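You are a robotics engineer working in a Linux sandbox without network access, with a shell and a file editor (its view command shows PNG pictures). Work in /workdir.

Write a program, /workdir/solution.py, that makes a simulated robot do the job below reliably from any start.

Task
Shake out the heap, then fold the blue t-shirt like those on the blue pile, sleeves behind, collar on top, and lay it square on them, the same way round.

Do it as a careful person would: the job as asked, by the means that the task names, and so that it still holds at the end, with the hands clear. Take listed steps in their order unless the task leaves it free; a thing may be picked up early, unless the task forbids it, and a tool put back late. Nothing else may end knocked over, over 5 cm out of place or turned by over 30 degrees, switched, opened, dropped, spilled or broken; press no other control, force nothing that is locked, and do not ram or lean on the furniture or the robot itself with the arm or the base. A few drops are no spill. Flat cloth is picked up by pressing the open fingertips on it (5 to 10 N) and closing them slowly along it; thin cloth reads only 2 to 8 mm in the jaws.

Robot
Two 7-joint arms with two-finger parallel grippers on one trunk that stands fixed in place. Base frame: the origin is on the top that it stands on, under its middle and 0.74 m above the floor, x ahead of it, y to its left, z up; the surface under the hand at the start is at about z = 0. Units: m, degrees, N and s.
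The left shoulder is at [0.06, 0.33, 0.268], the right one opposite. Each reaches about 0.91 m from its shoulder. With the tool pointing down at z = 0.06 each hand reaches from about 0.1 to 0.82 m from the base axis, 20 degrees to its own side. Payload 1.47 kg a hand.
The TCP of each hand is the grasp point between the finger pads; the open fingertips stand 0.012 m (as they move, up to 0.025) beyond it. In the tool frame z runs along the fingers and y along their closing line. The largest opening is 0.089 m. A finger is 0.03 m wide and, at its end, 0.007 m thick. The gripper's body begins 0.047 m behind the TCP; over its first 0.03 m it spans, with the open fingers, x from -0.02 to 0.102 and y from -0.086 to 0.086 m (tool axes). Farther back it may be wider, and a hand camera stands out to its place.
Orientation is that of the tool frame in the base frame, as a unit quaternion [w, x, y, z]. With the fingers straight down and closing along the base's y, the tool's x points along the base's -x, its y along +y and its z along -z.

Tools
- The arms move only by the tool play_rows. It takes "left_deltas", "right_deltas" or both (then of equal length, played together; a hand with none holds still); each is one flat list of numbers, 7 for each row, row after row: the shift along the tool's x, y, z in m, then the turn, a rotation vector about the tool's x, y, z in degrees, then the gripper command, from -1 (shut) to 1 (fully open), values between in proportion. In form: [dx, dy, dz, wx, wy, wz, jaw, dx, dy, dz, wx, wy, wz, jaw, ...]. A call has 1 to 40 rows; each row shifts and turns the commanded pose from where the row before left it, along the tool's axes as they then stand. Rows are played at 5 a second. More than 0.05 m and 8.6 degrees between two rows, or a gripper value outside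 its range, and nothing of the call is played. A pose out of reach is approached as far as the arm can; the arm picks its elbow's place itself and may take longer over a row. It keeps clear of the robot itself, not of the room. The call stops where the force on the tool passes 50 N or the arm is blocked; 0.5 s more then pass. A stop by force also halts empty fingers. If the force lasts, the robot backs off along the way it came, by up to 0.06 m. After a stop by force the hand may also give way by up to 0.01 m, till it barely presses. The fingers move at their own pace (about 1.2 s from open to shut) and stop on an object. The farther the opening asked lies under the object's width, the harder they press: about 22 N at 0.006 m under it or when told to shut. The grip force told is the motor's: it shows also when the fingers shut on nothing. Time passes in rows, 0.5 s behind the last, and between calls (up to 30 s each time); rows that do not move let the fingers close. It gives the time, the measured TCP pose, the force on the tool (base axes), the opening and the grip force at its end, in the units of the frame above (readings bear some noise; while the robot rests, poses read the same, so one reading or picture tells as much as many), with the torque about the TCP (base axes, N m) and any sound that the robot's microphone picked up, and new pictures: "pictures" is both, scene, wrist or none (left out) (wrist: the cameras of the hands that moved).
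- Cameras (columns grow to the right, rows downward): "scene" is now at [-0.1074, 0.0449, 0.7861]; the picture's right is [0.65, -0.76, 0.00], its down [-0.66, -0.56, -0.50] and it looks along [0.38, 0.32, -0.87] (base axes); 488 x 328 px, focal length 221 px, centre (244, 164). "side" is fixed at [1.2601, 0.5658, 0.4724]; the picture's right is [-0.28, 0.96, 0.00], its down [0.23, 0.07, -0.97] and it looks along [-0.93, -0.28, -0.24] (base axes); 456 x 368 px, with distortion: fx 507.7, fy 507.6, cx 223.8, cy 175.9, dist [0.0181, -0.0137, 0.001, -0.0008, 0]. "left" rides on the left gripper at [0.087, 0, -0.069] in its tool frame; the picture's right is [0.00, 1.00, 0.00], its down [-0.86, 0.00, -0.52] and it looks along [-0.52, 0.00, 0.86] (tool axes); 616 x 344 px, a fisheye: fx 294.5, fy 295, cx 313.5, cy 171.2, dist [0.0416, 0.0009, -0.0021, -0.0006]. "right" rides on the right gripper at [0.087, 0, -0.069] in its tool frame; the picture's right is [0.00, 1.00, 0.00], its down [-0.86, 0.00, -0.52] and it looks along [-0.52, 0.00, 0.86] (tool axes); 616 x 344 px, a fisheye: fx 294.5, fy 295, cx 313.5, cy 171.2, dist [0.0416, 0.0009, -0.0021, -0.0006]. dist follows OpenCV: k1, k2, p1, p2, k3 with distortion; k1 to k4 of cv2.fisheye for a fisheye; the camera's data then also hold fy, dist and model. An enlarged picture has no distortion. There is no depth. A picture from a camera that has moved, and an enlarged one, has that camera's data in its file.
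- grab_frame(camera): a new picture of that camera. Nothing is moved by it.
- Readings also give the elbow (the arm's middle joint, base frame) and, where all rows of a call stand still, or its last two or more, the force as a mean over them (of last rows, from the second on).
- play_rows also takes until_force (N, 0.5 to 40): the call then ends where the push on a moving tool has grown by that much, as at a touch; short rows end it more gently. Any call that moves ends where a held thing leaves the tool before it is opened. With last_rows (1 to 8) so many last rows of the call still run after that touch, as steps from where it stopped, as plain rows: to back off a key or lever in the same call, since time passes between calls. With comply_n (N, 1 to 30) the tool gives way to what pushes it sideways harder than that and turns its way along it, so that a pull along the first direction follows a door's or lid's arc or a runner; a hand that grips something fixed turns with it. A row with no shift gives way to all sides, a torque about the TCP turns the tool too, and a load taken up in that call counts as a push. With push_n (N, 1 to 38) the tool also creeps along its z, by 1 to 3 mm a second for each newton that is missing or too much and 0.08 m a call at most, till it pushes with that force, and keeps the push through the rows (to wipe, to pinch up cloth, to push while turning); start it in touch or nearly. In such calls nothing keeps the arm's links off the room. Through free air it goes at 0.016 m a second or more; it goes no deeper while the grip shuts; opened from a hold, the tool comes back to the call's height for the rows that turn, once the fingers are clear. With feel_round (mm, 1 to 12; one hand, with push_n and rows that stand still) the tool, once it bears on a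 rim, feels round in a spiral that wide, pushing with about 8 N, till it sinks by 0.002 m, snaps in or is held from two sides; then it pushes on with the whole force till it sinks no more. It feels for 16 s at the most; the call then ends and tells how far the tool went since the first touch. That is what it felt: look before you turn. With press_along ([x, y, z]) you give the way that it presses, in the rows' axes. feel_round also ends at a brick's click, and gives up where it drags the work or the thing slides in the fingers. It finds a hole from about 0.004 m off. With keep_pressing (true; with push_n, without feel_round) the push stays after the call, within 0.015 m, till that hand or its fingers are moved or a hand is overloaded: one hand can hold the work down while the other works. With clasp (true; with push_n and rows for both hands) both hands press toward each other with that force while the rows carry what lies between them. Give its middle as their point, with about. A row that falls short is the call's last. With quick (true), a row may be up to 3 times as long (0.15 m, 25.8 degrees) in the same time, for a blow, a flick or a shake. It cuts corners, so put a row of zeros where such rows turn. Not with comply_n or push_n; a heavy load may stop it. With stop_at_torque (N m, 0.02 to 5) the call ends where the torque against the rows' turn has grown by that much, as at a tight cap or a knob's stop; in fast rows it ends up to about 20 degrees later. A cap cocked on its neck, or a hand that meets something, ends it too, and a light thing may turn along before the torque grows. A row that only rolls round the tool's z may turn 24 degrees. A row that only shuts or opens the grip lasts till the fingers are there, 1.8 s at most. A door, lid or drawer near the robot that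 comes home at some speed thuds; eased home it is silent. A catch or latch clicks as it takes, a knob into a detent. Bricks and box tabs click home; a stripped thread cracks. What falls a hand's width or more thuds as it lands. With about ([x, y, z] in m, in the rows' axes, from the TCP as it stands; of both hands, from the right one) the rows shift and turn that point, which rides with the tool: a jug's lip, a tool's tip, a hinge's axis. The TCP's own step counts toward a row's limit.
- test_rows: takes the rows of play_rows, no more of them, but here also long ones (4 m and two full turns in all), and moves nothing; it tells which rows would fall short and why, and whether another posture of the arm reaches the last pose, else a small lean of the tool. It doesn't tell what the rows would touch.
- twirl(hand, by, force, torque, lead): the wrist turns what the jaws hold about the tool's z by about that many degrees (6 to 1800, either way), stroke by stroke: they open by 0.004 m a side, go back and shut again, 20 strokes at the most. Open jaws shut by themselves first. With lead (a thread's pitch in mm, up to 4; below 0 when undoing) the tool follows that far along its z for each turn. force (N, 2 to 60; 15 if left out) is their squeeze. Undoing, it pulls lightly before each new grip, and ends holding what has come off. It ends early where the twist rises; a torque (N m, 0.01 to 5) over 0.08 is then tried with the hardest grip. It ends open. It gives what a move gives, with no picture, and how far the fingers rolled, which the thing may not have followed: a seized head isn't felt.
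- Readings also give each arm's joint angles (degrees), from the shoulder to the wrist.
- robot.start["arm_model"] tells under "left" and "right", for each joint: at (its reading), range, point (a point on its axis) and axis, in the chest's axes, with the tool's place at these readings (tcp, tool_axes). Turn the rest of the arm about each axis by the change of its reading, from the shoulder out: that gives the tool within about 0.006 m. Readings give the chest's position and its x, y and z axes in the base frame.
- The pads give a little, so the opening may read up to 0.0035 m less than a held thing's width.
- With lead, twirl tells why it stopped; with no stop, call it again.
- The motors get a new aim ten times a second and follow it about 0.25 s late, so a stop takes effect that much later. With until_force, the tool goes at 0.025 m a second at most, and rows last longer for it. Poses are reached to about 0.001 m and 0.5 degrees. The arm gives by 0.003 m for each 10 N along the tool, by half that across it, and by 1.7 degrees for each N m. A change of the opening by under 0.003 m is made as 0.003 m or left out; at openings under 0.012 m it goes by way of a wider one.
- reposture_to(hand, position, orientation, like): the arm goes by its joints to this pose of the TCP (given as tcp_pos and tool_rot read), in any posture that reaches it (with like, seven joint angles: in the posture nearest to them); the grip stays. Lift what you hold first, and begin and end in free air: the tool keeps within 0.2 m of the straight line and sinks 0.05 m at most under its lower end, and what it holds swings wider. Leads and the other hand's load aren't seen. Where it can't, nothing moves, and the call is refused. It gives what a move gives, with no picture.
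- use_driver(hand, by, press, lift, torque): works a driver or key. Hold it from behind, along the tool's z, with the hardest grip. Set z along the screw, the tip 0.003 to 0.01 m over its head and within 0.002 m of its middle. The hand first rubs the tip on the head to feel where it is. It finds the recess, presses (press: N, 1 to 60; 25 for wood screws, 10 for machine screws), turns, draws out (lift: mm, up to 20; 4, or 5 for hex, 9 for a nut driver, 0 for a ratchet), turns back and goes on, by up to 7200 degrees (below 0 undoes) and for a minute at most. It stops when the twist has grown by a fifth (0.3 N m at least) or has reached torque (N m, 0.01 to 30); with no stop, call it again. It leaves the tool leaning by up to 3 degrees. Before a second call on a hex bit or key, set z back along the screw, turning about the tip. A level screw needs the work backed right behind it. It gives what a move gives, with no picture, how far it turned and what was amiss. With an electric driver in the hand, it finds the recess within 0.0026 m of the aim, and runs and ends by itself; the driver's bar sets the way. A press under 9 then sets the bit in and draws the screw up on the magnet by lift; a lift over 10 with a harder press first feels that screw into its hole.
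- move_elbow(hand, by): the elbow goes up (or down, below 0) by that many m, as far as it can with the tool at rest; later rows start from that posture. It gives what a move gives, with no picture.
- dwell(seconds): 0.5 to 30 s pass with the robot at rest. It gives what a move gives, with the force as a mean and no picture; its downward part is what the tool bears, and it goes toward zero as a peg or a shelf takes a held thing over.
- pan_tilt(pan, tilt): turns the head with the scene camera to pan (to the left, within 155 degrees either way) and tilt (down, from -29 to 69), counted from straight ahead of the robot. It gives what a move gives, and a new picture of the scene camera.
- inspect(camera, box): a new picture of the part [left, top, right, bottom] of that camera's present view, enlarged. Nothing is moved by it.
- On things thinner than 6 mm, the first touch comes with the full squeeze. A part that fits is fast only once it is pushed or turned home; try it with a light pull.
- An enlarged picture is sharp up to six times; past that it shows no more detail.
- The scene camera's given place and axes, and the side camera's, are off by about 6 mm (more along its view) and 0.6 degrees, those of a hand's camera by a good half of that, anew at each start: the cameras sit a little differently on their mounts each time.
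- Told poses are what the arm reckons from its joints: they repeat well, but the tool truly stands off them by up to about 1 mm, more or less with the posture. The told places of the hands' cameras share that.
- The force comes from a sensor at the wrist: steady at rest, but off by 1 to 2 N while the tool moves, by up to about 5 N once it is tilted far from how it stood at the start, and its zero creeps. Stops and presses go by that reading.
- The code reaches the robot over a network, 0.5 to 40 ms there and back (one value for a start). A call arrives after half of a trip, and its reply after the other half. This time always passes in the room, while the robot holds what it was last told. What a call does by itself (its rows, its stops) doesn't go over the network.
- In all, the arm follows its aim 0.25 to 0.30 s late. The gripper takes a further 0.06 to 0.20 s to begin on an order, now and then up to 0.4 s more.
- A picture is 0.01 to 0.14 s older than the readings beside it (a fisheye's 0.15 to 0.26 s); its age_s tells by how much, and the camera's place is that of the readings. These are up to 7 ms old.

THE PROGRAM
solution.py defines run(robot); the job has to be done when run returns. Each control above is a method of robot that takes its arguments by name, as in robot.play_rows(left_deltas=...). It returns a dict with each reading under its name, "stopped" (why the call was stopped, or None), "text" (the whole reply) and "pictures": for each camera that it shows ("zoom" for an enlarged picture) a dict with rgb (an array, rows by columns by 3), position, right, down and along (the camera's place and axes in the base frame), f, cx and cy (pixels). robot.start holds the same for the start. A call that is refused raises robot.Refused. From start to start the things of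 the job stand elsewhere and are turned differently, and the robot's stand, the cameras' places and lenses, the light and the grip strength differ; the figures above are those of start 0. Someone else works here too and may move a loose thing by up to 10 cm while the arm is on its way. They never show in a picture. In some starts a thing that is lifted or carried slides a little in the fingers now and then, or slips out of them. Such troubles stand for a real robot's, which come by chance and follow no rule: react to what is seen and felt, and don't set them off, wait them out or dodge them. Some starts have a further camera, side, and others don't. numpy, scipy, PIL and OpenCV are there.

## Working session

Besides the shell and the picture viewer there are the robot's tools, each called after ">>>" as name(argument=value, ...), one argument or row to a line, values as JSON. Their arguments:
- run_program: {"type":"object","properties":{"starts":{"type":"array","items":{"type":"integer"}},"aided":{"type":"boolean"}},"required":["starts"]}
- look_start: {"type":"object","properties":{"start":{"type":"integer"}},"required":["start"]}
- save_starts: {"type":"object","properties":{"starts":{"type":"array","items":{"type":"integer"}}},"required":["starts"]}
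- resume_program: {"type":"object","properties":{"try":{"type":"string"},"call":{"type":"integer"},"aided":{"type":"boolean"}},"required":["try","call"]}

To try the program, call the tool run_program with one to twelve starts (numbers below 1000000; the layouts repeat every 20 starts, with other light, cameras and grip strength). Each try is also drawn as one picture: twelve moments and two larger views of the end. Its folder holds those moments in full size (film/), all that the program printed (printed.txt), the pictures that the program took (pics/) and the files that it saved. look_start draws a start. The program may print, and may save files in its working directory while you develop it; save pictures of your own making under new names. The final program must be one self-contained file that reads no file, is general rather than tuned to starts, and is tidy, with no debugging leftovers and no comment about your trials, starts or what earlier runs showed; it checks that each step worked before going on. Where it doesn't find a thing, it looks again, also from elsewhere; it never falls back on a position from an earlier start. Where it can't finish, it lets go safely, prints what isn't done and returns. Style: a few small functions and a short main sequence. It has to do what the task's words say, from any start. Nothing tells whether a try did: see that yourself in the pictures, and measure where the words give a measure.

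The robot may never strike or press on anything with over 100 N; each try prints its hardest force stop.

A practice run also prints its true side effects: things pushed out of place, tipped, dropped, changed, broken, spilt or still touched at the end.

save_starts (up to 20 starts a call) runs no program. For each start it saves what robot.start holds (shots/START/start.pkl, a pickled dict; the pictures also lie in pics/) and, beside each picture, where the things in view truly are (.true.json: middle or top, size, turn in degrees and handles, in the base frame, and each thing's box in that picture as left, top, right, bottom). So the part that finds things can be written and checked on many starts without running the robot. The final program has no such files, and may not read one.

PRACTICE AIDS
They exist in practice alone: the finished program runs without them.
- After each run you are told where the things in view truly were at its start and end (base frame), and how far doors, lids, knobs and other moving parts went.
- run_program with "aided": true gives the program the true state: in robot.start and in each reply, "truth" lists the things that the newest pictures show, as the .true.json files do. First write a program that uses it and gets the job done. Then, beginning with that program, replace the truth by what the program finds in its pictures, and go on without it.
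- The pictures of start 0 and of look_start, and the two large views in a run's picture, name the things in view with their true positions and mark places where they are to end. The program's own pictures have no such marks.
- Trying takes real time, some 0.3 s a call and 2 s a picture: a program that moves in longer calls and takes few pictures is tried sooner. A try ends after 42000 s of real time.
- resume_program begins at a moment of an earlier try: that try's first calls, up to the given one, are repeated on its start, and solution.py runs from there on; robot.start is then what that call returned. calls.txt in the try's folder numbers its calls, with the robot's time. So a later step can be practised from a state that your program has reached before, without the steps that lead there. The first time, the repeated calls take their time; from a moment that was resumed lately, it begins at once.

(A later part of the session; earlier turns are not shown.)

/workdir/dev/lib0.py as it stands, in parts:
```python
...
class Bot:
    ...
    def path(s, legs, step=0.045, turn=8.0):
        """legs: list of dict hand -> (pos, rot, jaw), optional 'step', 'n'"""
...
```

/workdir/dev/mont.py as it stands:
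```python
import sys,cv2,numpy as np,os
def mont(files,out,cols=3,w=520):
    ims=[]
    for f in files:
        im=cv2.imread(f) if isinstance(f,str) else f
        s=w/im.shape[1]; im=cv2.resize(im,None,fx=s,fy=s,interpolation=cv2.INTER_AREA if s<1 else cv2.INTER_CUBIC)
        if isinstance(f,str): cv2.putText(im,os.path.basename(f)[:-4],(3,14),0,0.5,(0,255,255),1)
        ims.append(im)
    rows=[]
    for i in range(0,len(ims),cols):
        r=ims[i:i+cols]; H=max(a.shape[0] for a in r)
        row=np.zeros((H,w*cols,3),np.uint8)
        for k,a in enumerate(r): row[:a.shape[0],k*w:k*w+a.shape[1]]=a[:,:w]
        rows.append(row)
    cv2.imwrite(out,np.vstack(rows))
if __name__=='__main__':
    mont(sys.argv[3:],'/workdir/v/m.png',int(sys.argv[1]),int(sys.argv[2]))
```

View /workdir/v/m1.png

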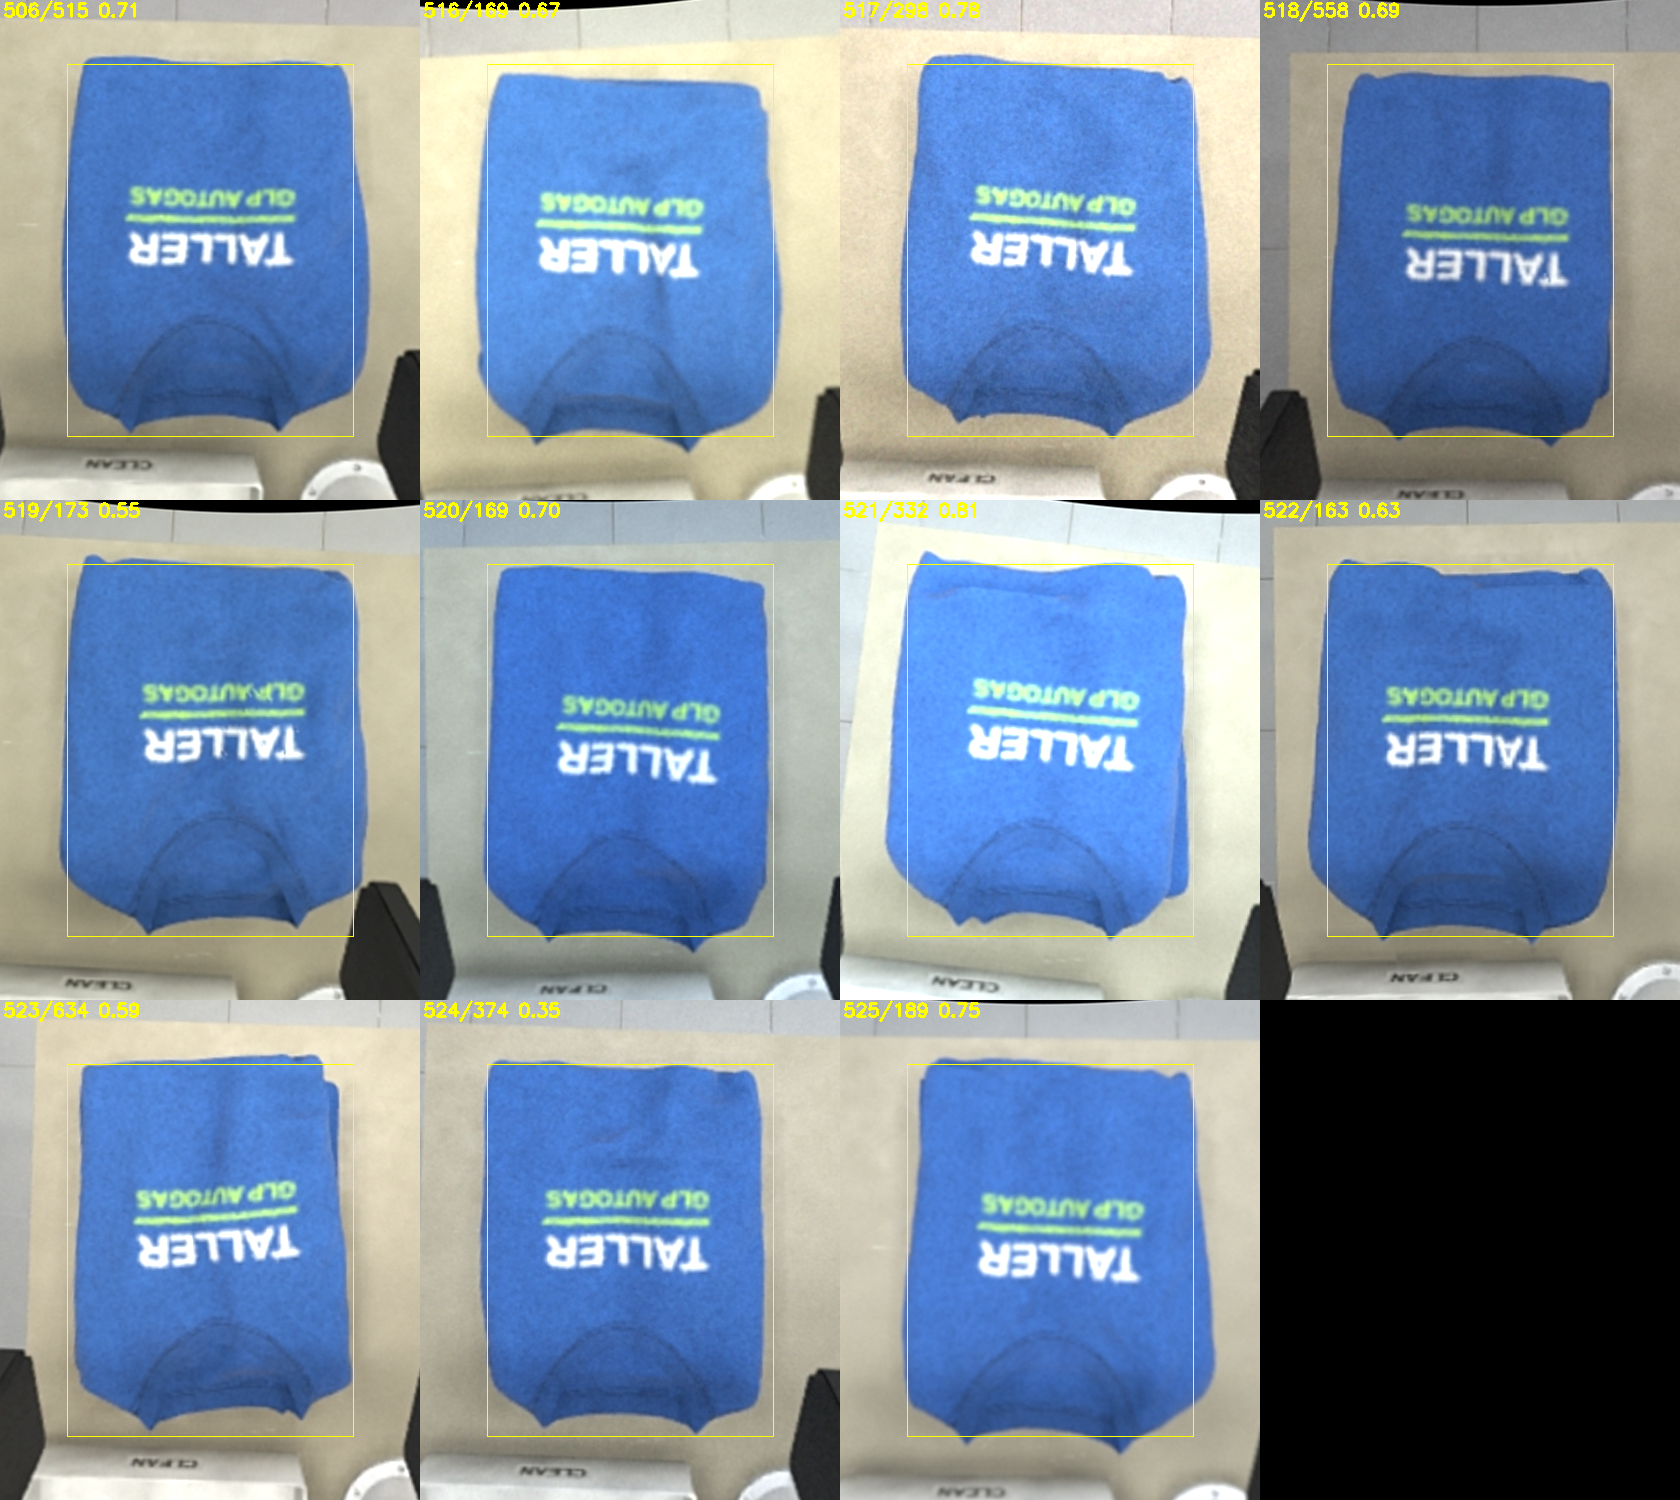

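```bash
cd /workdir; ls -la --time-style=full-iso runs/033_*/film.png | cut -c30-; cat dev/u9.py; cat dev/u2.py; ls runs/033_start521/film; ls runs/033_start521/pics | grep png | tr '\n' ' ' | cut -c1-2500; sed -n 122,175p runs/033_start521/calls.txt | tr '\n' ';'
```

```text
017 1970-01-01 00:00:00.000000000 +0000 runs/033_start506/film.png
581 1970-01-01 00:00:00.000000000 +0000 runs/033_start516/film.png
361 1970-01-01 00:00:00.000000000 +0000 runs/033_start517/film.png
096 1970-01-01 00:00:00.000000000 +0000 runs/033_start518/film.png
214 1970-01-01 00:00:00.000000000 +0000 runs/033_start519/film.png
738 1970-01-01 00:00:00.000000000 +0000 runs/033_start520/film.png
475 1970-01-01 00:00:00.000000000 +0000 runs/033_start521/film.png
261 1970-01-01 00:00:00.000000000 +0000 runs/033_start522/film.png
654 1970-01-01 00:00:00.000000000 +0000 runs/033_start523/film.png
029 1970-01-01 00:00:00.000000000 +0000 runs/033_start524/film.png
316 1970-01-01 00:00:00.000000000 +0000 runs/033_start525/film.png
"""each folding attempt: doubled, after the right side, after the left side, hanging, on the pile"""
from u3 import *
from u2 import wall
def top(r,f,z=0.006):
    r.pic=load(f); U,V=np.meshgrid(np.arange(0.63,0.13,-0.001),np.arange(0.3,-0.3,-0.001),indexing='ij')
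    im=sample(r.picture(),np.stack([U,V,0*U+z],-1))[:,:,::-1]; im=np.clip(im*1.35,0,255).astype(np.uint8).copy()
    cv2.putText(im,f.split('start')[1].replace('pics/','')[:7],(3,30),0,1.0,(0,0,255),2); return im
def attempts(run):
    r=R(run); fs=sorted(f for f in glob.glob(run+'/pics/*.png') if '/000_' not in f); n=[int(os.path.basename(f)[:3]) for f in fs]; i=3
    while i<len(fs)-4:
        if fs[i].endswith('zoom.png') and fs[i+1].endswith('zoom.png') and n[i+1]==n[i]+1:
            j=i
            while j<len(fs) and not fs[j].endswith('scene.png'): j+=1
            pair=[k for k in range(i+2,j-1) if n[k+1]==n[k]+1 and fs[k].endswith('zoom.png')]; left=[k for k in range(i,j) if fs[k].endswith('left.png')]
            k=j+1
            while k<len(fs) and fs[k].endswith('left.png'): k+=1
            yield r,fs[i],fs[pair[0]] if pair else None,fs[left[0]+1] if left else None,fs[k-1] if k>j+1 else None,fs[left[0]] if left else None
            i=j
        i+=1
if __name__=='__main__':
    ims=[]; blank=np.zeros((500,600,3),np.uint8)
    for run in sys.argv[1:]:
        for r,a,b,c,d,p in attempts(run):
            end=blank.copy()
            if d: end[:,90:510]=view(d,0.05,true_pile(run),'%.2f'%untidiness(stack_in(load(d),STACK_HEIGHT),stack_in(load(p),PILE_HEIGHT)))
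            ims+=[top(r,f) if f else blank for f in(a,b,c)]+[end]
    mont(ims,'v/m.png',8,245)
"""clean runs: per lay-down: doubled shirt, packet on the table, hanging, first view on the pile, last view"""
from u1 import *
def top(f,z=0.01):
    pic=load(f); U,V=np.meshgrid(np.arange(0.63,0.13,-0.001),np.arange(0.21,-0.21,-0.001),indexing='ij')
    im=sample(pic,np.stack([U,V,0*U+z],-1))[:,:,::-1]; im=np.clip(im*1.4,0,255).astype(np.uint8).copy()
    cv2.putText(im,f.split('start')[1].replace('pics/','')[:7],(3,16),0,0.6,(0,255,255),2); return im
def wall(f,x):
    pic=load(f); Z,Y=np.meshgrid(np.arange(0.48,-0.02,-0.001),np.arange(0.21,-0.21,-0.001),indexing='ij')
    return np.clip(sample(pic,np.stack([0*Z+x,Y,Z],-1))[:,:,::-1]*1.4,0,255).astype(np.uint8).copy()
if __name__=='__main__':
    ims=[]
    for r in sys.argv[1:]:
        t=true_pile(r); fs=sorted(glob.glob(r+'/pics/*.png'))
        for pf,vs in laydowns(r):
            i=fs.index(vs[0]); ims+=[top(fs[i-2]),wall(fs[i-1],t['centre'][0]+0.02),view(vs[0],0.055,t),view(vs[-1],0.055,t)]
    mont(ims,'/workdir/v/m.png',8,240)
00_0s.png
01_30s.png
02_81s.png
03_112s.png
04_156s.png
05_216s.png
06_333s.png
07_408s.png
08_468s.png
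09_501s.png
10_605s.png
11_681s.png
000_left.png 000_right.png 000_scene.png 000_side.png 004_scene.png 006_zoom.png 008_zoom.png 011_left.png 013_zoom.png 020_scene.png 022_zoom.png 032_scene.png 038_zoom.png 048_scene.png 054_zoom.png 064_scene.png 068_zoom.png 073_zoom.png 082_scene.png 085_zoom.png 088_zoom.png 093_zoom.png 094_zoom.png 099_zoom.png 110_zoom.png 111_zoom.png 116_zoom.png 126_left.png 128_zoom.png 134_scene.png 145_left.png 155_left.png 162_scene.png 167_zoom.png 173_scene.png 175_zoom.png 183_scene.png 189_zoom.png 197_scene.png 203_zoom.png 211_scene.png 216_scene.png 218_zoom.png 226_scene.png 231_zoom.png 239_scene.png 242_zoom.png 244_zoom.png 246_zoom.png 250_zoom.png 258_scene.png 261_zoom.png 263_zoom.png 268_zoom.png 269_zoom.png 273_zoom.png 281_zoom.png 282_zoom.png 286_zoom.png 295_left.png 297_zoom.png 302_scene.png 311_left.png 315_left.png 318_left.png 321_left.png 332_left.png 
122 276.1 s play_rows;123 284.6 s play_rows;124 288.4 s play_rows;125 290.3 s play_rows;126 290.3 s grab_frame;127 292.1 s play_rows;128 295.3 s play_rows;129 299.3 s play_rows;130 303.8 s play_rows;131 307.2 s play_rows;132 307.2 s grab_frame;133 311.4 s play_rows;134 313.4 s play_rows;135 314.7 s play_rows;136 316.9 s play_rows;137 316.9 s inspect;138 319.7 s play_rows;139 325.2 s play_rows;140 329.2 s play_rows;141 332.7 s play_rows;142 332.7 s grab_frame;143 336.3 s play_rows;144 336.3 s inspect;145 339.3 s play_rows;146 341.4 s play_rows;147 345.0 s play_rows;148 351.0 s play_rows;149 352.6 s play_rows;150 354.5 s play_rows;151 354.5 s grab_frame;152 358.8 s play_rows;153 360.3 s play_rows;154 361.7 s play_rows;155 363.8 s play_rows;156 366.0 s reposture_to;157 366.0 s inspect;158 369.2 s play_rows;159 371.4 s play_rows;160 374.9 s play_rows;161 377.9 s play_rows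;162 378.7 s play_rows;163 381.4 s play_rows;164 381.4 s grab_frame;165 386.2 s play_rows;166 388.6 s play_rows;167 389.8 s play_rows;168 391.3 s play_rows;169 392.6 s reposture_to;170 392.6 s inspect;171 395.2 s play_rows;172 397.4 s play_rows;173 400.3 s play_rows;174 404.9 s play_rows;175 405.8 s play_rows;
```

```bash
cd /workdir; python dev/u9.py runs/033_start{506,518,523}; cp v/m.png v/m1.png; sed -n 175,235p runs/033_start521/calls.txt | tr '\n' ';'; python - <<'EOF'
import sys; sys.path.insert(0,'dev')
from mont import mont
import cv2,glob,os
ims=[]
for f in sorted(glob.glob('runs/033_start521/pics/*.png')):
    n=int(os.path.basename(f)[:3])
    if 160<n<260:
        im=cv2.resize(cv2.imread(f),(488,328)); cv2.putText(im,str(n),(3,25),0,0.9,(0,0,255),2); ims.append(im)
mont(ims,'v/m2.png',6,300)
EOF
```

```text
175 405.8 s play_rows;176 407.7 s play_rows;177 407.7 s grab_frame;178 410.3 s play_rows;179 412.0 s play_rows;180 415.8 s play_rows;181 419.2 s play_rows;182 419.2 s grab_frame;183 423.6 s play_rows;184 423.6 s inspect;185 426.8 s play_rows;186 429.4 s play_rows;187 433.1 s play_rows;188 439.7 s play_rows;189 441.3 s play_rows;190 443.2 s play_rows;191 443.2 s grab_frame;192 447.2 s play_rows;193 448.7 s play_rows;194 450.1 s play_rows;195 452.2 s play_rows;196 452.2 s inspect;197 455.0 s play_rows;198 457.4 s play_rows;199 460.9 s play_rows;200 465.0 s play_rows;201 465.8 s play_rows;202 467.7 s play_rows;203 467.7 s grab_frame;204 472.7 s play_rows;205 474.6 s play_rows;206 474.7 s inspect;207 477.4 s play_rows;208 477.4 s inspect;209 480.6 s play_rows;210 480.6 s inspect;211 482.2 s play_rows;212 483.4 s play_rows;213 484.7 s play_rows;214 484.7 s inspect;215 487.3 s play_rows;216 492.9 s play_rows;217 495.7 s play_rows;218 497.4 s play_rows;219 498.3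 s play_rows;220 500.9 s play_rows;221 500.9 s grab_frame;222 505.9 s play_rows;223 507.3 s play_rows;224 507.3 s inspect;225 510.9 s play_rows;226 510.9 s inspect;227 512.3 s play_rows;228 513.8 s play_rows;229 515.8 s play_rows;230 517.3 s play_rows;231 517.3 s inspect;232 517.4 s inspect;233 521.0 s play_rows;234 522.9 s play_rows;235 525.1 s play_rows;
```

View /workdir/v/m1.png

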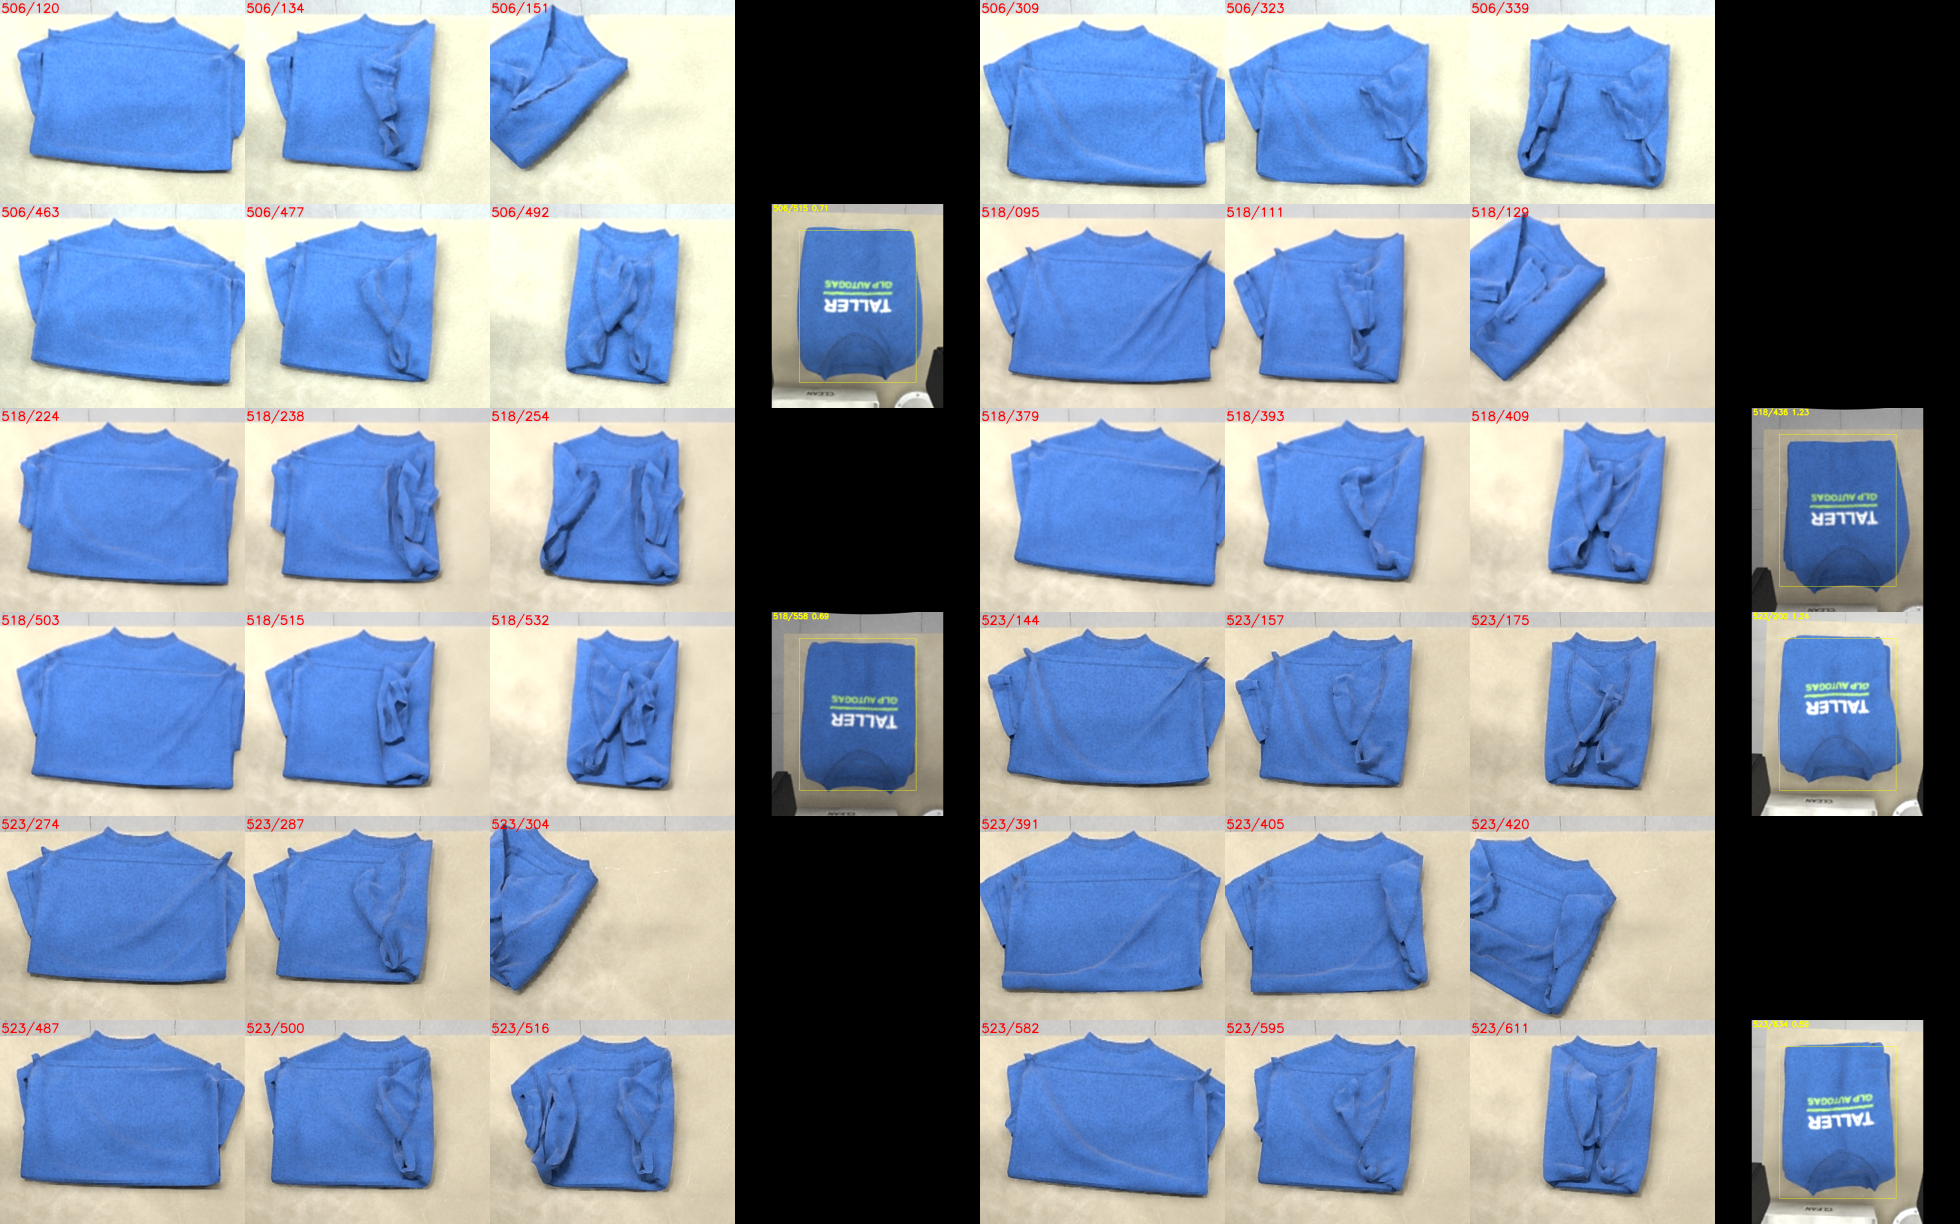

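View /workdir/v/m2.png

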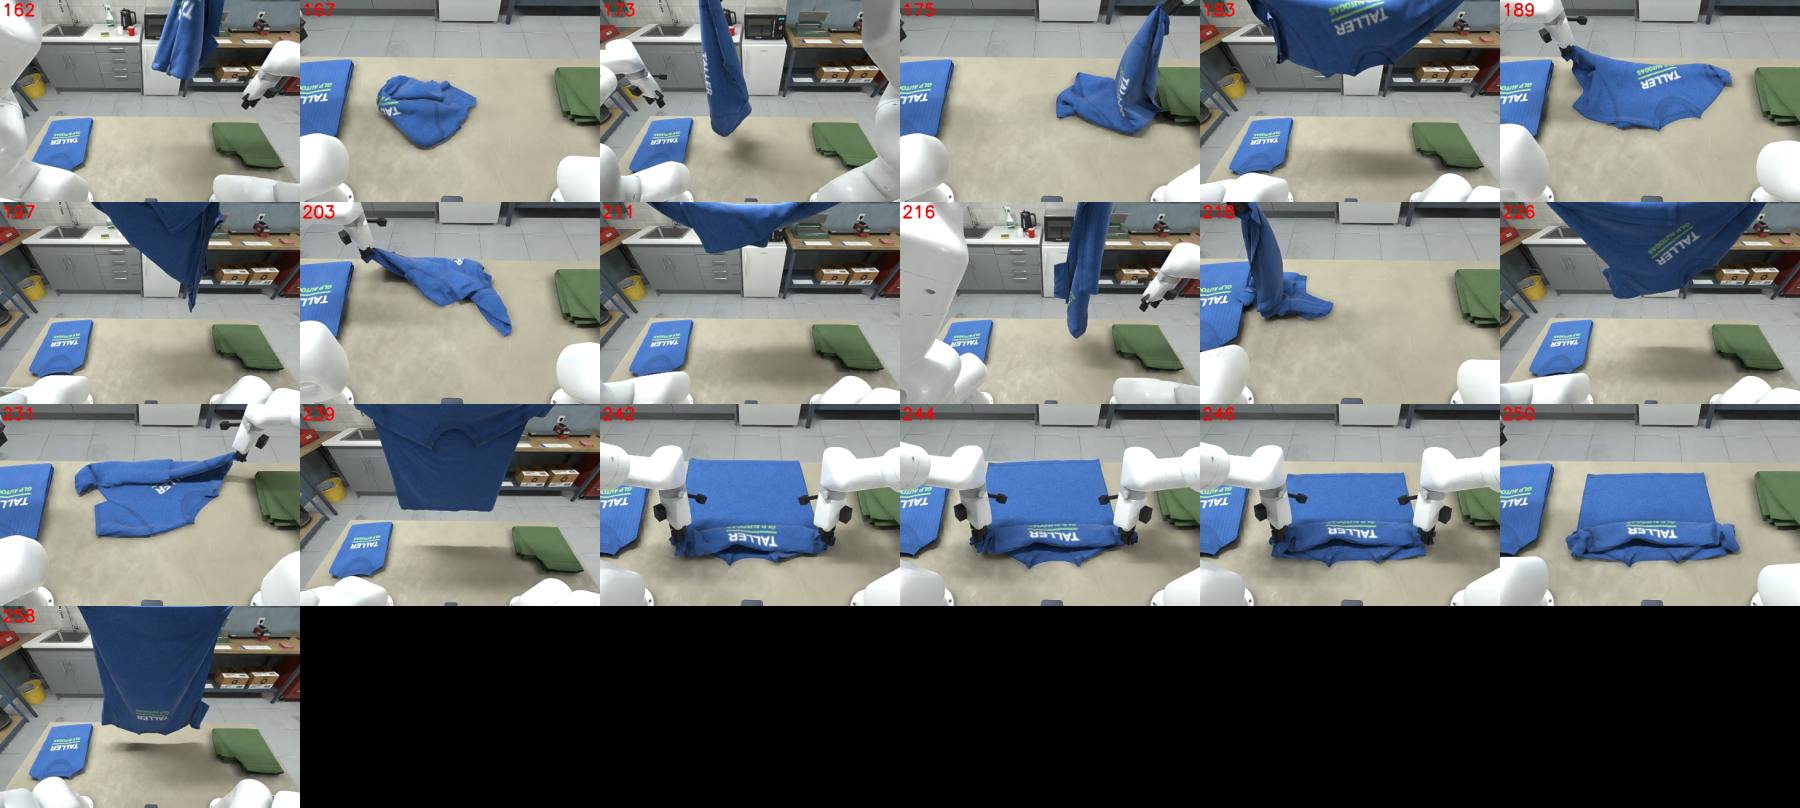

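```bash
cd /workdir; ls dev; cat dev/t16.py; grep -ln "elbow\|def ik\|def fk" dev/*.py; for s in 506 518 523; do ls runs/033_start$s/film | tr '\n' ' '; echo; done
```

```text
e1.py
e10.py
e11.py
e2.py
e3.py
e4.py
e6.py
e7.py
e8.py
e9.py
ed.py
fold.py
gap.py
half.py
hmap.py
kin.py
lib0.py
lib1.py
mock.py
mont.py
orth.py
orth2.py
packet.py
sheet.py
story.py
summ.py
t10.py
t11.py
t12.py
t13.py
t14.py
t15.py
t16.py
t17.py
t18.py
t19.py
t20.py
t21.py
t22.py
t23.py
t24.py
t25.py
t26.py
t27.py
t28.py
t29.py
t30.py
t31.py
t32.py
t33.py
t34.py
t35.py
t36.py
t37.py
t38.py
t39.py
t40.py
t41.py
t42.py
t43.py
t44.py
t45.py
t46.py
t47.py
t7.py
t8.py
t9.py
u1.py
u2.py
u3.py
u4.py
u5.py
u6.py
u7.py
u8.py
u9.py
unf.py
vis.py
walls.py
import sys,pickle,os,glob,numpy as np,cv2
sys.path.insert(0,'/workdir/dev'); import mock, t17
os.chdir('/tmp')
G={}; exec(open('/workdir/solution.py').read(),G); S=pickle.load(open('/workdir/shots/0/start.pkl','rb'))
F=lambda p:glob.glob('/workdir/runs/'+p+'*')[0]; L=lambda p:pickle.load(open(F(p),'rb'))['pic']
PILE=np.array(eval(sys.argv[1])) if len(sys.argv)>1 else None
tri=lambda x,y:[(x,y),(0.25,y+0.2),(0.25,y-0.2)]; body=[(0.56,0.235),(0.56,-0.23),(0.2,-0.23),(0.2,0.235)]
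top=lambda c,n:[(n,0.23),(c-0.25,0.23),(c-0.14,0.3),(c,0.07),(c-0.025,0),(c,-0.07),(c-0.14,-0.3),(c-0.25,-0.23),(n,-0.23)]
seq=iter(['018_start0/s002','018_start0/s005','018_start0/s003','007_start0/s001',[(0.39,0.0),(0.3,-0.25),(0.5,-0.25)],
 [(0.3,0.1),(0.55,0.3),(0.55,-0.2)],[(0.3,-0.05),(0.55,0.2),(0.55,-0.2)],body,body,top(0.64,0.2),top(0.595,0.2),top(0.595,0.215),
 '023_start108/s019','023_start108/s020','023_start108/s020','023_start108/s021','023_start108/s021','023_start108/s021','018_start0/s003','023_start108/s023','018_start0/s003']+['018_start0/s003']*50)
def pics(m):
    k=next(seq); return L(k) if isinstance(k,str) else mock.synth([k],L('014_start0/s006'))
hs=iter([('019_start40/s005',['right']),*[('019_start'+k,['left','right']) for k in('40/s007','40/s009',os.environ.get('TOP','40/s011'),'44/s011')]]+[('023_start104/s024',['left','right']),('019_start40/s005',['right'])])
h0=G['hanging']
def hanging(rig,hands):
    f,hands=next(hs); r=t17.rig_of(F(f)); r.pile=t17.pile; r.table_edge=0.6; return h0(r,hands)
G['hanging']=hanging
NS=iter([0.76,0.45,float(os.environ.get('SP',0.52)),0.45])
class M(mock.Mock):
    def pan_tilt(s,pan,tilt): return s.out(pictures={'scene':L('018_start0/s001')})
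    def play_rows(s,**k):
        f=sys._getframe(1); names=[]
        while f: names.append(f.f_code.co_name); f=f.f_back
        import io,contextlib; b=io.StringIO()
        stop=None
        if 'until_force' in k: NS0=[max(1,int((next(NS)-(s.p['left'][1]-s.p['right'][1]-0.033))/0.01))]; k={**k,'left_deltas':k['left_deltas'][:7*NS0[0]],'right_deltas':k['right_deltas'][:7*NS0[0]]}; stop='as much as was asked'
        with contextlib.redirect_stdout(b): o=super().play_rows(**k)
        if b.getvalue(): print([n for n in names if n not in('call','move','carry','<module>','run','fold_and_stack','play_rows')][:2],b.getvalue().strip())
        return dict(o,stopped=stop)
G['seen_tip']=lambda rig,p,h:rig.tip(h)
if PILE is not None:
    s0=G['stack_in']; G['stack_in']=lambda p,h:(lambda s:s._replace(centre=PILE[:2],yaw=PILE[2],points=s.points+PILE[:2]-s.centre))(s0(p,h))
def confirm(f,o):
    if not f: print('   CONFIRM FAILED',o)
G['confirm']=confirm
m=M(S,pics); G['run'](m); print(m.t,m.n); print(''.join(l[:200].rstrip()+'\n' for l in open('log.txt') if not l.startswith(('  snap','pinch','  force','  short spread'))))
dev/kin.py
dev/lib0.py
dev/lib1.py
dev/mock.py
00_0s.png 01_43s.png 02_108s.png 03_171s.png 04_262s.png 05_403s.png 06_443s.png 07_552s.png 08_629s.png 09_741s.png 10_957s.png 11_1031s.png 
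00_0s.png 01_61s.png 02_106s.png 03_209s.png 04_359s.png 05_457s.png 06_535s.png 07_600s.png 08_740s.png 09_906s.png 10_994s.png 11_1099s.png 
00_0s.png 01_61s.png 02_135s.png 03_186s.png 04_338s.png 05_487s.png 06_619s.png 07_763s.png 08_950s.png 09_1020s.png 10_1137s.png 11_1230s.png 
```

```bash
cd /workdir; cat src/y_var.py src/z_dbg.py src/x_scan.py src/e_end.py
```

```text
TRACE = "dangle spread take_packet firm_up trail swap_to_lowest swap_to_corners turn_round ends_of untidiness get_ready pinch halve fold_sides far_edge hangs_folded take_any breadth lay_on_pile wants_stroke"
CAP = 380
class Done(Exception): pass
_dangle, _check, _confirm, _get_ready, _swap, _carry = dangle, untidiness, confirm, get_ready, swap_to_lowest, carry
def get_ready(rig):
    _get_ready(rig); log("PILE", *rig.pile[1:], rig.camera_error)
def dangle(rig, hand):
    if rig.now["time"] > CAP - 110: raise Done
    return _dangle(rig, hand)
def swap_to_lowest(rig, seen):
    if rig.now["time"] > CAP - 60: raise Done
    return _swap(rig, seen)
def confirm(fact, otherwise):
    if not fact:
        who = sys._getframe(2).f_code.co_name if sys._getframe(1).f_code.co_name in ("carry", "find", "edge") else sys._getframe(1).f_code.co_name
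        log("MISS", sys._getframe(1).f_code.co_name, who, otherwise, _S["rig"].now["time"], _S["rig"].width("left"), _S["rig"].width("right"))
        if " as the pile" in otherwise or "sags" in otherwise or "bunched" in otherwise: return
    _confirm(fact, otherwise)
def carry(rig, hands, *legs, **options):
    _carry(rig, hands, *legs, **options)
    if sys._getframe(1).f_code.co_name in ("lay_on_pile", "firm_up"): log("GRIPS", str(rig.width("left")), str(rig.width("right")))
_smooth = smooth
def smooth(rig):
    view_stack(rig, STACK_HEIGHT); _smooth(rig); scan(rig, "left", *rig.pile.centre, 2)
def untidiness(stack, pile):
    log("CHECK", float(_check(stack, pile))); raise Done

import sys, time, pickle
_LOG = open("log.txt", "w"); _T0 = time.time(); _S = dict(k=0, truth={}, rig=None)
def _f(v):
    if isinstance(v, (float, np.floating)): return f"{v:.3f}"
    if isinstance(v, np.ndarray): return str(np.round(v.astype(float), 3).tolist()).replace(" ", "") if v.size <= 6 else None
    if isinstance(v, (bool, int, str, np.integer, np.bool_)): return str(v)[:140]
    if isinstance(v, dict): parts = [_f(x) for x in v.values()]
    elif isinstance(v, (tuple, list)): parts = [_f(x) for x in v]
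    else: return None
    return None if None in parts or not 0 < len(parts) < 9 else "(" + ",".join(parts) + ")"
def log(*a): print(*[_f(v) or "_" for v in a], file=_LOG, flush=True)
_call, _picture, _move = Rig.call, Rig.picture, Rig.move
def call(self, name, **k):
    _S["rig"] = self; reply = _call(self, name, **k)
    if name == "reposture_to": log("  reposture", k["hand"], self.now["time"])
    for t in reply.get("truth") or []:
        if t["name"] != "folded blue t-shirt" or t["centre"][2] > 0.02: _S["truth"][t["name"]] = t
    return reply
def picture(self, camera="scene", box=None):
    pic = _picture(self, camera, box); _S["k"] += 1; f = sys._getframe(1); names = []
    while f and len(names) < 2:
        if not f.f_code.co_name.startswith(("<", "_", "covered", "lying")): names.append(f.f_code.co_name)
        f = f.f_back
    tag = names[1] if names[0] in ("hanging",) else names[0]
    pickle.dump(dict(pic=pic, truth=_S["truth"], last={k: v for k, v in self.now.items() if k not in ("pictures", "text")}), open(f"s{_S['k']:03d}_{tag}.pkl", "wb"))
    t = _S["truth"].get("blue t-shirt")
    print(f"  snap {_S['k']} {tag} t={self.now['time']}", *(["neck", t["neck"], "top", t["top_z"]] if t else []), file=_LOG, flush=True)
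    return pic
def move(self, *legs, **k):
    t0 = self.now["time"]; tr = self.track(legs, k.get("step", 0.08), k.get("turn", 18) if k.get("step", 0.08) > 0.045 else 8); who = sys._getframe(1).f_code.co_name
    try: _move(self, *legs, **k)
    except Miss as e:
        print("  TEXT", self.now.get("text", "")[:300].replace("\n", " "), file=_LOG)
        log("  STOP", who, str(e), *[x for h in tr for x in (h, self.tip(h), str(np.round(self.now[h + "_joint angles"]).astype(int).tolist()))]); raise
    n = len(next(iter(tr.values()))); dt = self.now["time"] - t0
    if "until_force" not in k and "push_n" not in k:
        for h, t in tr.items():
            e = np.linalg.norm(t[-1].tip - self.tip(h))
            if e > 0.008: log("  short", who, h, e, t[-1].tip, str(np.round(self.now[h + "_joint angles"]).astype(int).tolist()))
    if who == "pinch": log("  force", *[x for h in tr for x in (self.tip(h)[2], float(self.now[h + "_force"][2]))])
    if dt > n * 0.2 + 2.0: log("  slow", who, n, "rows", dt)
    for h in tr:
        if abs(self.now[h + "_joint angles"][2]) > 100: log("  flipped", who, h, str(np.round(self.now[h + "_joint angles"]).astype(int).tolist()))
Rig.call, Rig.picture, Rig.move = call, picture, move
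TRACE = globals().get("TRACE", "")
def _profile(frame, event, arg):
    if event == "return" and frame.f_globals is globals() and frame.f_code.co_name in TRACE.split():
        rig = _S["rig"]; items = [f"{k}={_f(v)}" for k, v in frame.f_locals.items() if _f(v)]
        print(f"{frame.f_code.co_name} t={rig.now['time']} w={rig.width('left')},{rig.width('right')} ->{_f(arg)}", *items, file=_LOG, flush=True)
_run = run
def run(robot):
    sys.setprofile(_profile)
    try: _run(robot)
    except (Miss, Done) as e: log("ABORT", str(e), _S["rig"].now["time"])
    finally: sys.setprofile(None); log("wall", time.time() - _T0)

def scan(rig, hand, x, y, n=2, z=0.04):
    for dy in (-0.02, 0.1)[:n]:
        rig.move(*bowed(rig, {hand: pose(hand, [x + (0.01 if hand == "left" else -0.03), y + dy, 0.33], 0, (22, 0), OPENING)}), pause(2))
        rot = rig.rot(hand); cam = rig.now[hand + "_tcp_pos"] + rot.apply([0.087, 0, -0.069])
        view = dict(position=cam, right=rot.apply([0, 1, 0]), down=rot.apply([-0.857, 0, -0.515]), along=rot.apply([-0.515, 0, 0.857]),
                    model="fisheye", dist=[0.04, 0, 0, 0], f=295, cx=308, cy=172, rgb=np.zeros((344, 616, 3)))
        rig.picture(hand, box_round(view, [[x + a, y + b, z] for a in (-0.23, 0, 0.23) for b in (-0.19, 0, 0.19)]))
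    log("TOP", str(_S["truth"].get("blue t-shirt"))[23:190])

TRACE = "take_packet ends_of check get_ready pinch"
def fold_and_stack(rig):
    try:
        get_ready(rig); log("PILE", *rig.pile[1:], rig.camera_error)
        scan(rig, "right", 0.42, -0.04, 0.02); park(rig, ["right"])
        lay_on_pile(rig)
        scan(rig, "left", *rig.pile.centre); rig.picture("side")
        smooth(rig)
        scan(rig, "left", *rig.pile.centre); rig.picture("side")
        check(rig)
    except Miss as e: log("MISS", str(e))
class Done(Exception): pass
```

```bash
cd /workdir; cat dev/kin.py dev/mock.py; grep -rh "blocked" runs/*/printed.txt runs/*/log.txt 2>/dev/null | cut -c1-260 | head -20; grep -rl "blocked" runs/*/printed.txt runs/*/log.txt 2>/dev/null
```

```text
import numpy as np, pickle
from scipy.spatial.transform import Rotation as Rot
from scipy.optimize import least_squares
S=pickle.load(open('/workdir/shots/0/start.pkl','rb'))
def fk(h,q,full=False):
    m=S['arm_model'][h]; R=np.eye(3); t=np.zeros(3); pts=[]; axs=[]
    for p,a,d in zip(np.array(m['point']),np.array(m['axis']),np.radians(np.array(q)-m['at'])):
        pts.append(R@p+t+[0,0,0.268]); axs.append(R@a)
        Q=Rot.from_rotvec(a/np.linalg.norm(a)*d).as_matrix()
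        t=t+R@(p-Q@p); R=R@Q
    P=R@m['tcp']+t+[0,0,0.268]; T=R@np.array(m['tool_axes']).T
    return (P,T,np.array(pts),np.array(axs)) if full else (P,T)
if __name__=='__main__':
    np.set_printoptions(precision=4,suppress=True)
    for h in ('left','right'):
        P,T,pts,axs=fk(h,np.zeros(7),True); print(h,P,'\n',T,'\n',pts,'\n',axs)
    print(fk('left',[-43.9, -58.7, 53.9, 144.5, 44.1, 82.9, 164.3],True))
    print(fk('right',[67.6, -73.3, -41.5, 99.4, -57.8, 131.4, -173.1],True))
"""kinematic dry run: python dev/mock.py prog.py [start.pkl-like last state]"""
import sys,pickle,numpy as np,os
sys.path.insert(0,'/workdir/dev')
from scipy.spatial.transform import Rotation as Rot
from scipy.optimize import least_squares
import kin
LO=np.array([-360,-117,-360,-11,-360,-97,-360.]);HI=np.array([360,120,360,225,360,180,360.])
def segd(a,b,c,d):
    t=np.linspace(0,1,8)[:,None]; P=a+(b-a)*t; Q=c+(d-c)*t
    return np.linalg.norm(P[:,None]-Q[None],axis=2).min()
class Refused(Exception): pass
class Mock:
    Refused=Refused
    def __init__(s,last,pics):
        s.q={h:np.array(last[h+'_joint angles'],float) for h in('left','right')}; s.t=last['time']; s.pics=pics; s.n=0
        s.p={h:np.array(last[h+'_tcp_pos']) for h in s.q}; s.R={h:Rot.from_quat(np.roll(last[h+'_tool_rot'],-1)) for h in s.q}
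        s.w={h:last[h+'_grip_width'] for h in s.q}; s.start=s.out(); s.start['pictures']=last.get('pictures',{})
    def out(s,**k):
        o=dict(time=round(s.t,1),stopped=None,text='',pictures={})
        for h in s.q:
            o.update({h+'_tcp_pos':s.p[h].round(4).tolist(),h+'_tool_rot':np.roll(s.R[h].as_quat(),1).tolist(),h+'_grip_width':s.w[h],h+'_grasp_force':20.,h+'_force':[0,0,0],h+'_torque':[0,0,0],h+'_joint angles':s.q[h].tolist()})
        o.update(k); return o
    def ik(s,h,p,R,q0):
        def f(q):
            P,T=kin.fk(h,q); return np.r_[(P-p)*100,(Rot.from_matrix(T)*R.inv()).as_rotvec()*30,(q-q0)*0.0005,q[2]*0.002]
        r=least_squares(f,q0,method='lm',max_nfev=300); return r.x,np.linalg.norm(r.fun[:6])/100
    def play_rows(s,left_deltas=None,right_deltas=None,quick=False,pictures=None,**kw):
        D={h:np.reshape(d,(-1,7)) for h,d in(('left',left_deltas),('right',right_deltas)) if d is not None}; n=len(next(iter(D.values()))); s.n+=1; W={}
        def warn(k,v,big=True):
            if k not in W or (v>W[k][0] if big else v<W[k][0]): W[k]=(round(float(v),3),i)
        for i in range(n):
            for h,d in D.items():
                r=d[i]; k=3 if quick else 1
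                if np.linalg.norm(r[:3])>0.05*k+1e-9 or np.linalg.norm(r[3:6])>8.6*k+1e-9 and (np.linalg.norm(r[3:5])>1e-6 or abs(r[5])>24): raise Refused(f'row {r}')
                s.p[h]=s.p[h]+s.R[h].apply(r[:3]); s.R[h]=s.R[h]*Rot.from_rotvec(r[3:6],degrees=True); s.w[h]=max(0.005,(r[6]+1)*0.0445)
                q,e=s.ik(h,s.p[h],s.R[h],s.q[h]); dq=abs(q-s.q[h]).max(); s.q[h]=q
                if e>0.003: warn(h+' short',e)
                if dq>42: warn(h+' dq',dq)
                ex=kin.fk(h,q,True)[2][3][0]
                if ex<-0.125: warn(h+' elbow x',ex,False)
                if q[3]>177: warn(h+' J4',q[3])
                if abs(q[6])>175: warn(h+' J7',abs(q[6]))
            A={}
            for h in s.q:
                P,T,pts,_=kin.fk(h,s.q[h],True); A[h]=[(pts[0]*[1,1,0],pts[0],.063),(pts[0],pts[3],.055),(pts[3],pts[5],.05),(pts[5],pts[6],.045),(pts[6],P-T[:,2]*.08,.045),(P-T[:,2]*.06-T[:,1]*.065,P-T[:,2]*.06+T[:,1]*.065,.022),(P-T[:,2]*.07,P-T[:,2]*.07+T[:,0]*.09,.022),(P-T[:,2]*.05,P+T[:,2]*.01,.016)]
            d=min(segd(a,b,c,e)-r-t for a,b,r in A['left'] for c,e,t in A['right'])
            if d<0.04: warn('gap',d,False)
        s.t+=n*0.2+0.5
        if W: print(f'call {s.n} t={s.t:.1f} rows {n}',W,{h:s.p[h].round(2).tolist() for h in D})
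        return s.out()
    def reposture_to(s,hand,position,orientation,like=None):
        s.p[hand]=np.array(position); s.R[hand]=Rot.from_quat(np.roll(orientation,-1)); s.q[hand],_=s.ik(hand,s.p[hand],s.R[hand],np.array(like)); s.t+=4; return s.out()
    def pic(s): return s.out(pictures={'scene':s.pics(s)})
    def grab_frame(s,camera): return s.pic()
    def inspect(s,camera,box): return s.pic()
    def pan_tilt(s,pan,tilt): return s.pic()
    def dwell(s,seconds): s.t+=seconds; return s.out()
def synth(polys,base):
    import cv2,vis
    pic=dict(base); im=np.zeros_like(base['rgb']); im[:]=(170,165,140)
    for P in polys:
        P=np.array(P,float); P=np.c_[P,np.zeros(len(P))] if P.shape[1]==2 else P
        cv2.fillPoly(im,[np.round((vis.project(pic,P)-.5)*16).astype(np.int32)],(60,100,180),shift=4)
    pic['rgb']=im; return pic
   stopped: stopped in row 14 (left hand): the arm was blocked; the commanded pose is now the measured one
Not done yet: stopped in row 8 (left hand): the arm was blocked (upper arm on something outside); the commanded pose is now the measured one.
Not done yet: stopped in row 17 (left hand): the arm was blocked; the commanded pose is now the measured one.
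Not done yet: stopped in row 10 (left hand): the arm was blocked (upper arm on something outside); the commanded pose is now the measured one.
   stopped: stopped in row 5 (right hand): the arm was blocked (upper arm on something outside); the commanded pose is now the measu
ABORT stopped in row 5 (right hand): the arm was blocked (upper arm on something outside); the commanded pose is now the measured one
   stopped: stopped in row 4 (right hand): the arm was blocked (upper arm on something outside); the commanded pose is now the measu
ABORT stopped in row 4 (right hand): the arm was blocked (upper arm on something outside); the commanded pose is now the measured one
   stopped: stopped in row 5 (right hand): the arm was blocked (upper arm on something outside); the commanded pose is now the measu
ABORT stopped in row 5 (right hand): the arm was blocked (upper arm on something outside); the commanded pose is now the measured one
   stopped: stopped in row 5 (right hand): the arm was blocked (upper arm on something outside); the commanded pose is now the measu
ABORT stopped in row 5 (right hand): the arm was blocked (upper arm on something outside); the commanded pose is now the measured one
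   stopped: stopped in row 1 (left hand): the arm was blocked (hand on the other arm); the commanded pose is now the measured one
ABORT stopped in row 1 (left hand): the arm was blocked (hand on the other arm); the commanded pose is now the measured one
  STOP pinch stopped in row 8 (left hand): the arm was blocked (upper arm on something outside); the commanded pose is now the measured one left [0.368,0.143,0.095] [126, 63, -103, 142, 62, 77, 23]
  STOP carry stopped in row 17 (left hand): the arm was blocked; the commanded pose is now the measured one left [0.238,0.237,0.128] [128, 66, -121, 153, 45, 100, -74] right [0.238,-0.232,0.13] [89, -71, -63, 154, -38, 91, 20]
runs/002_start0/printed.txt
runs/020_start63/printed.txt
runs/020_start70/printed.txt
runs/033_start521/printed.txt
runs/007_start0/log.txt
runs/007_start1/log.txt
runs/007_start10/log.txt
runs/007_start2/log.txt
runs/010_start0/log.txt
runs/020_start63/log.txt
runs/020_start70/log.txt
```

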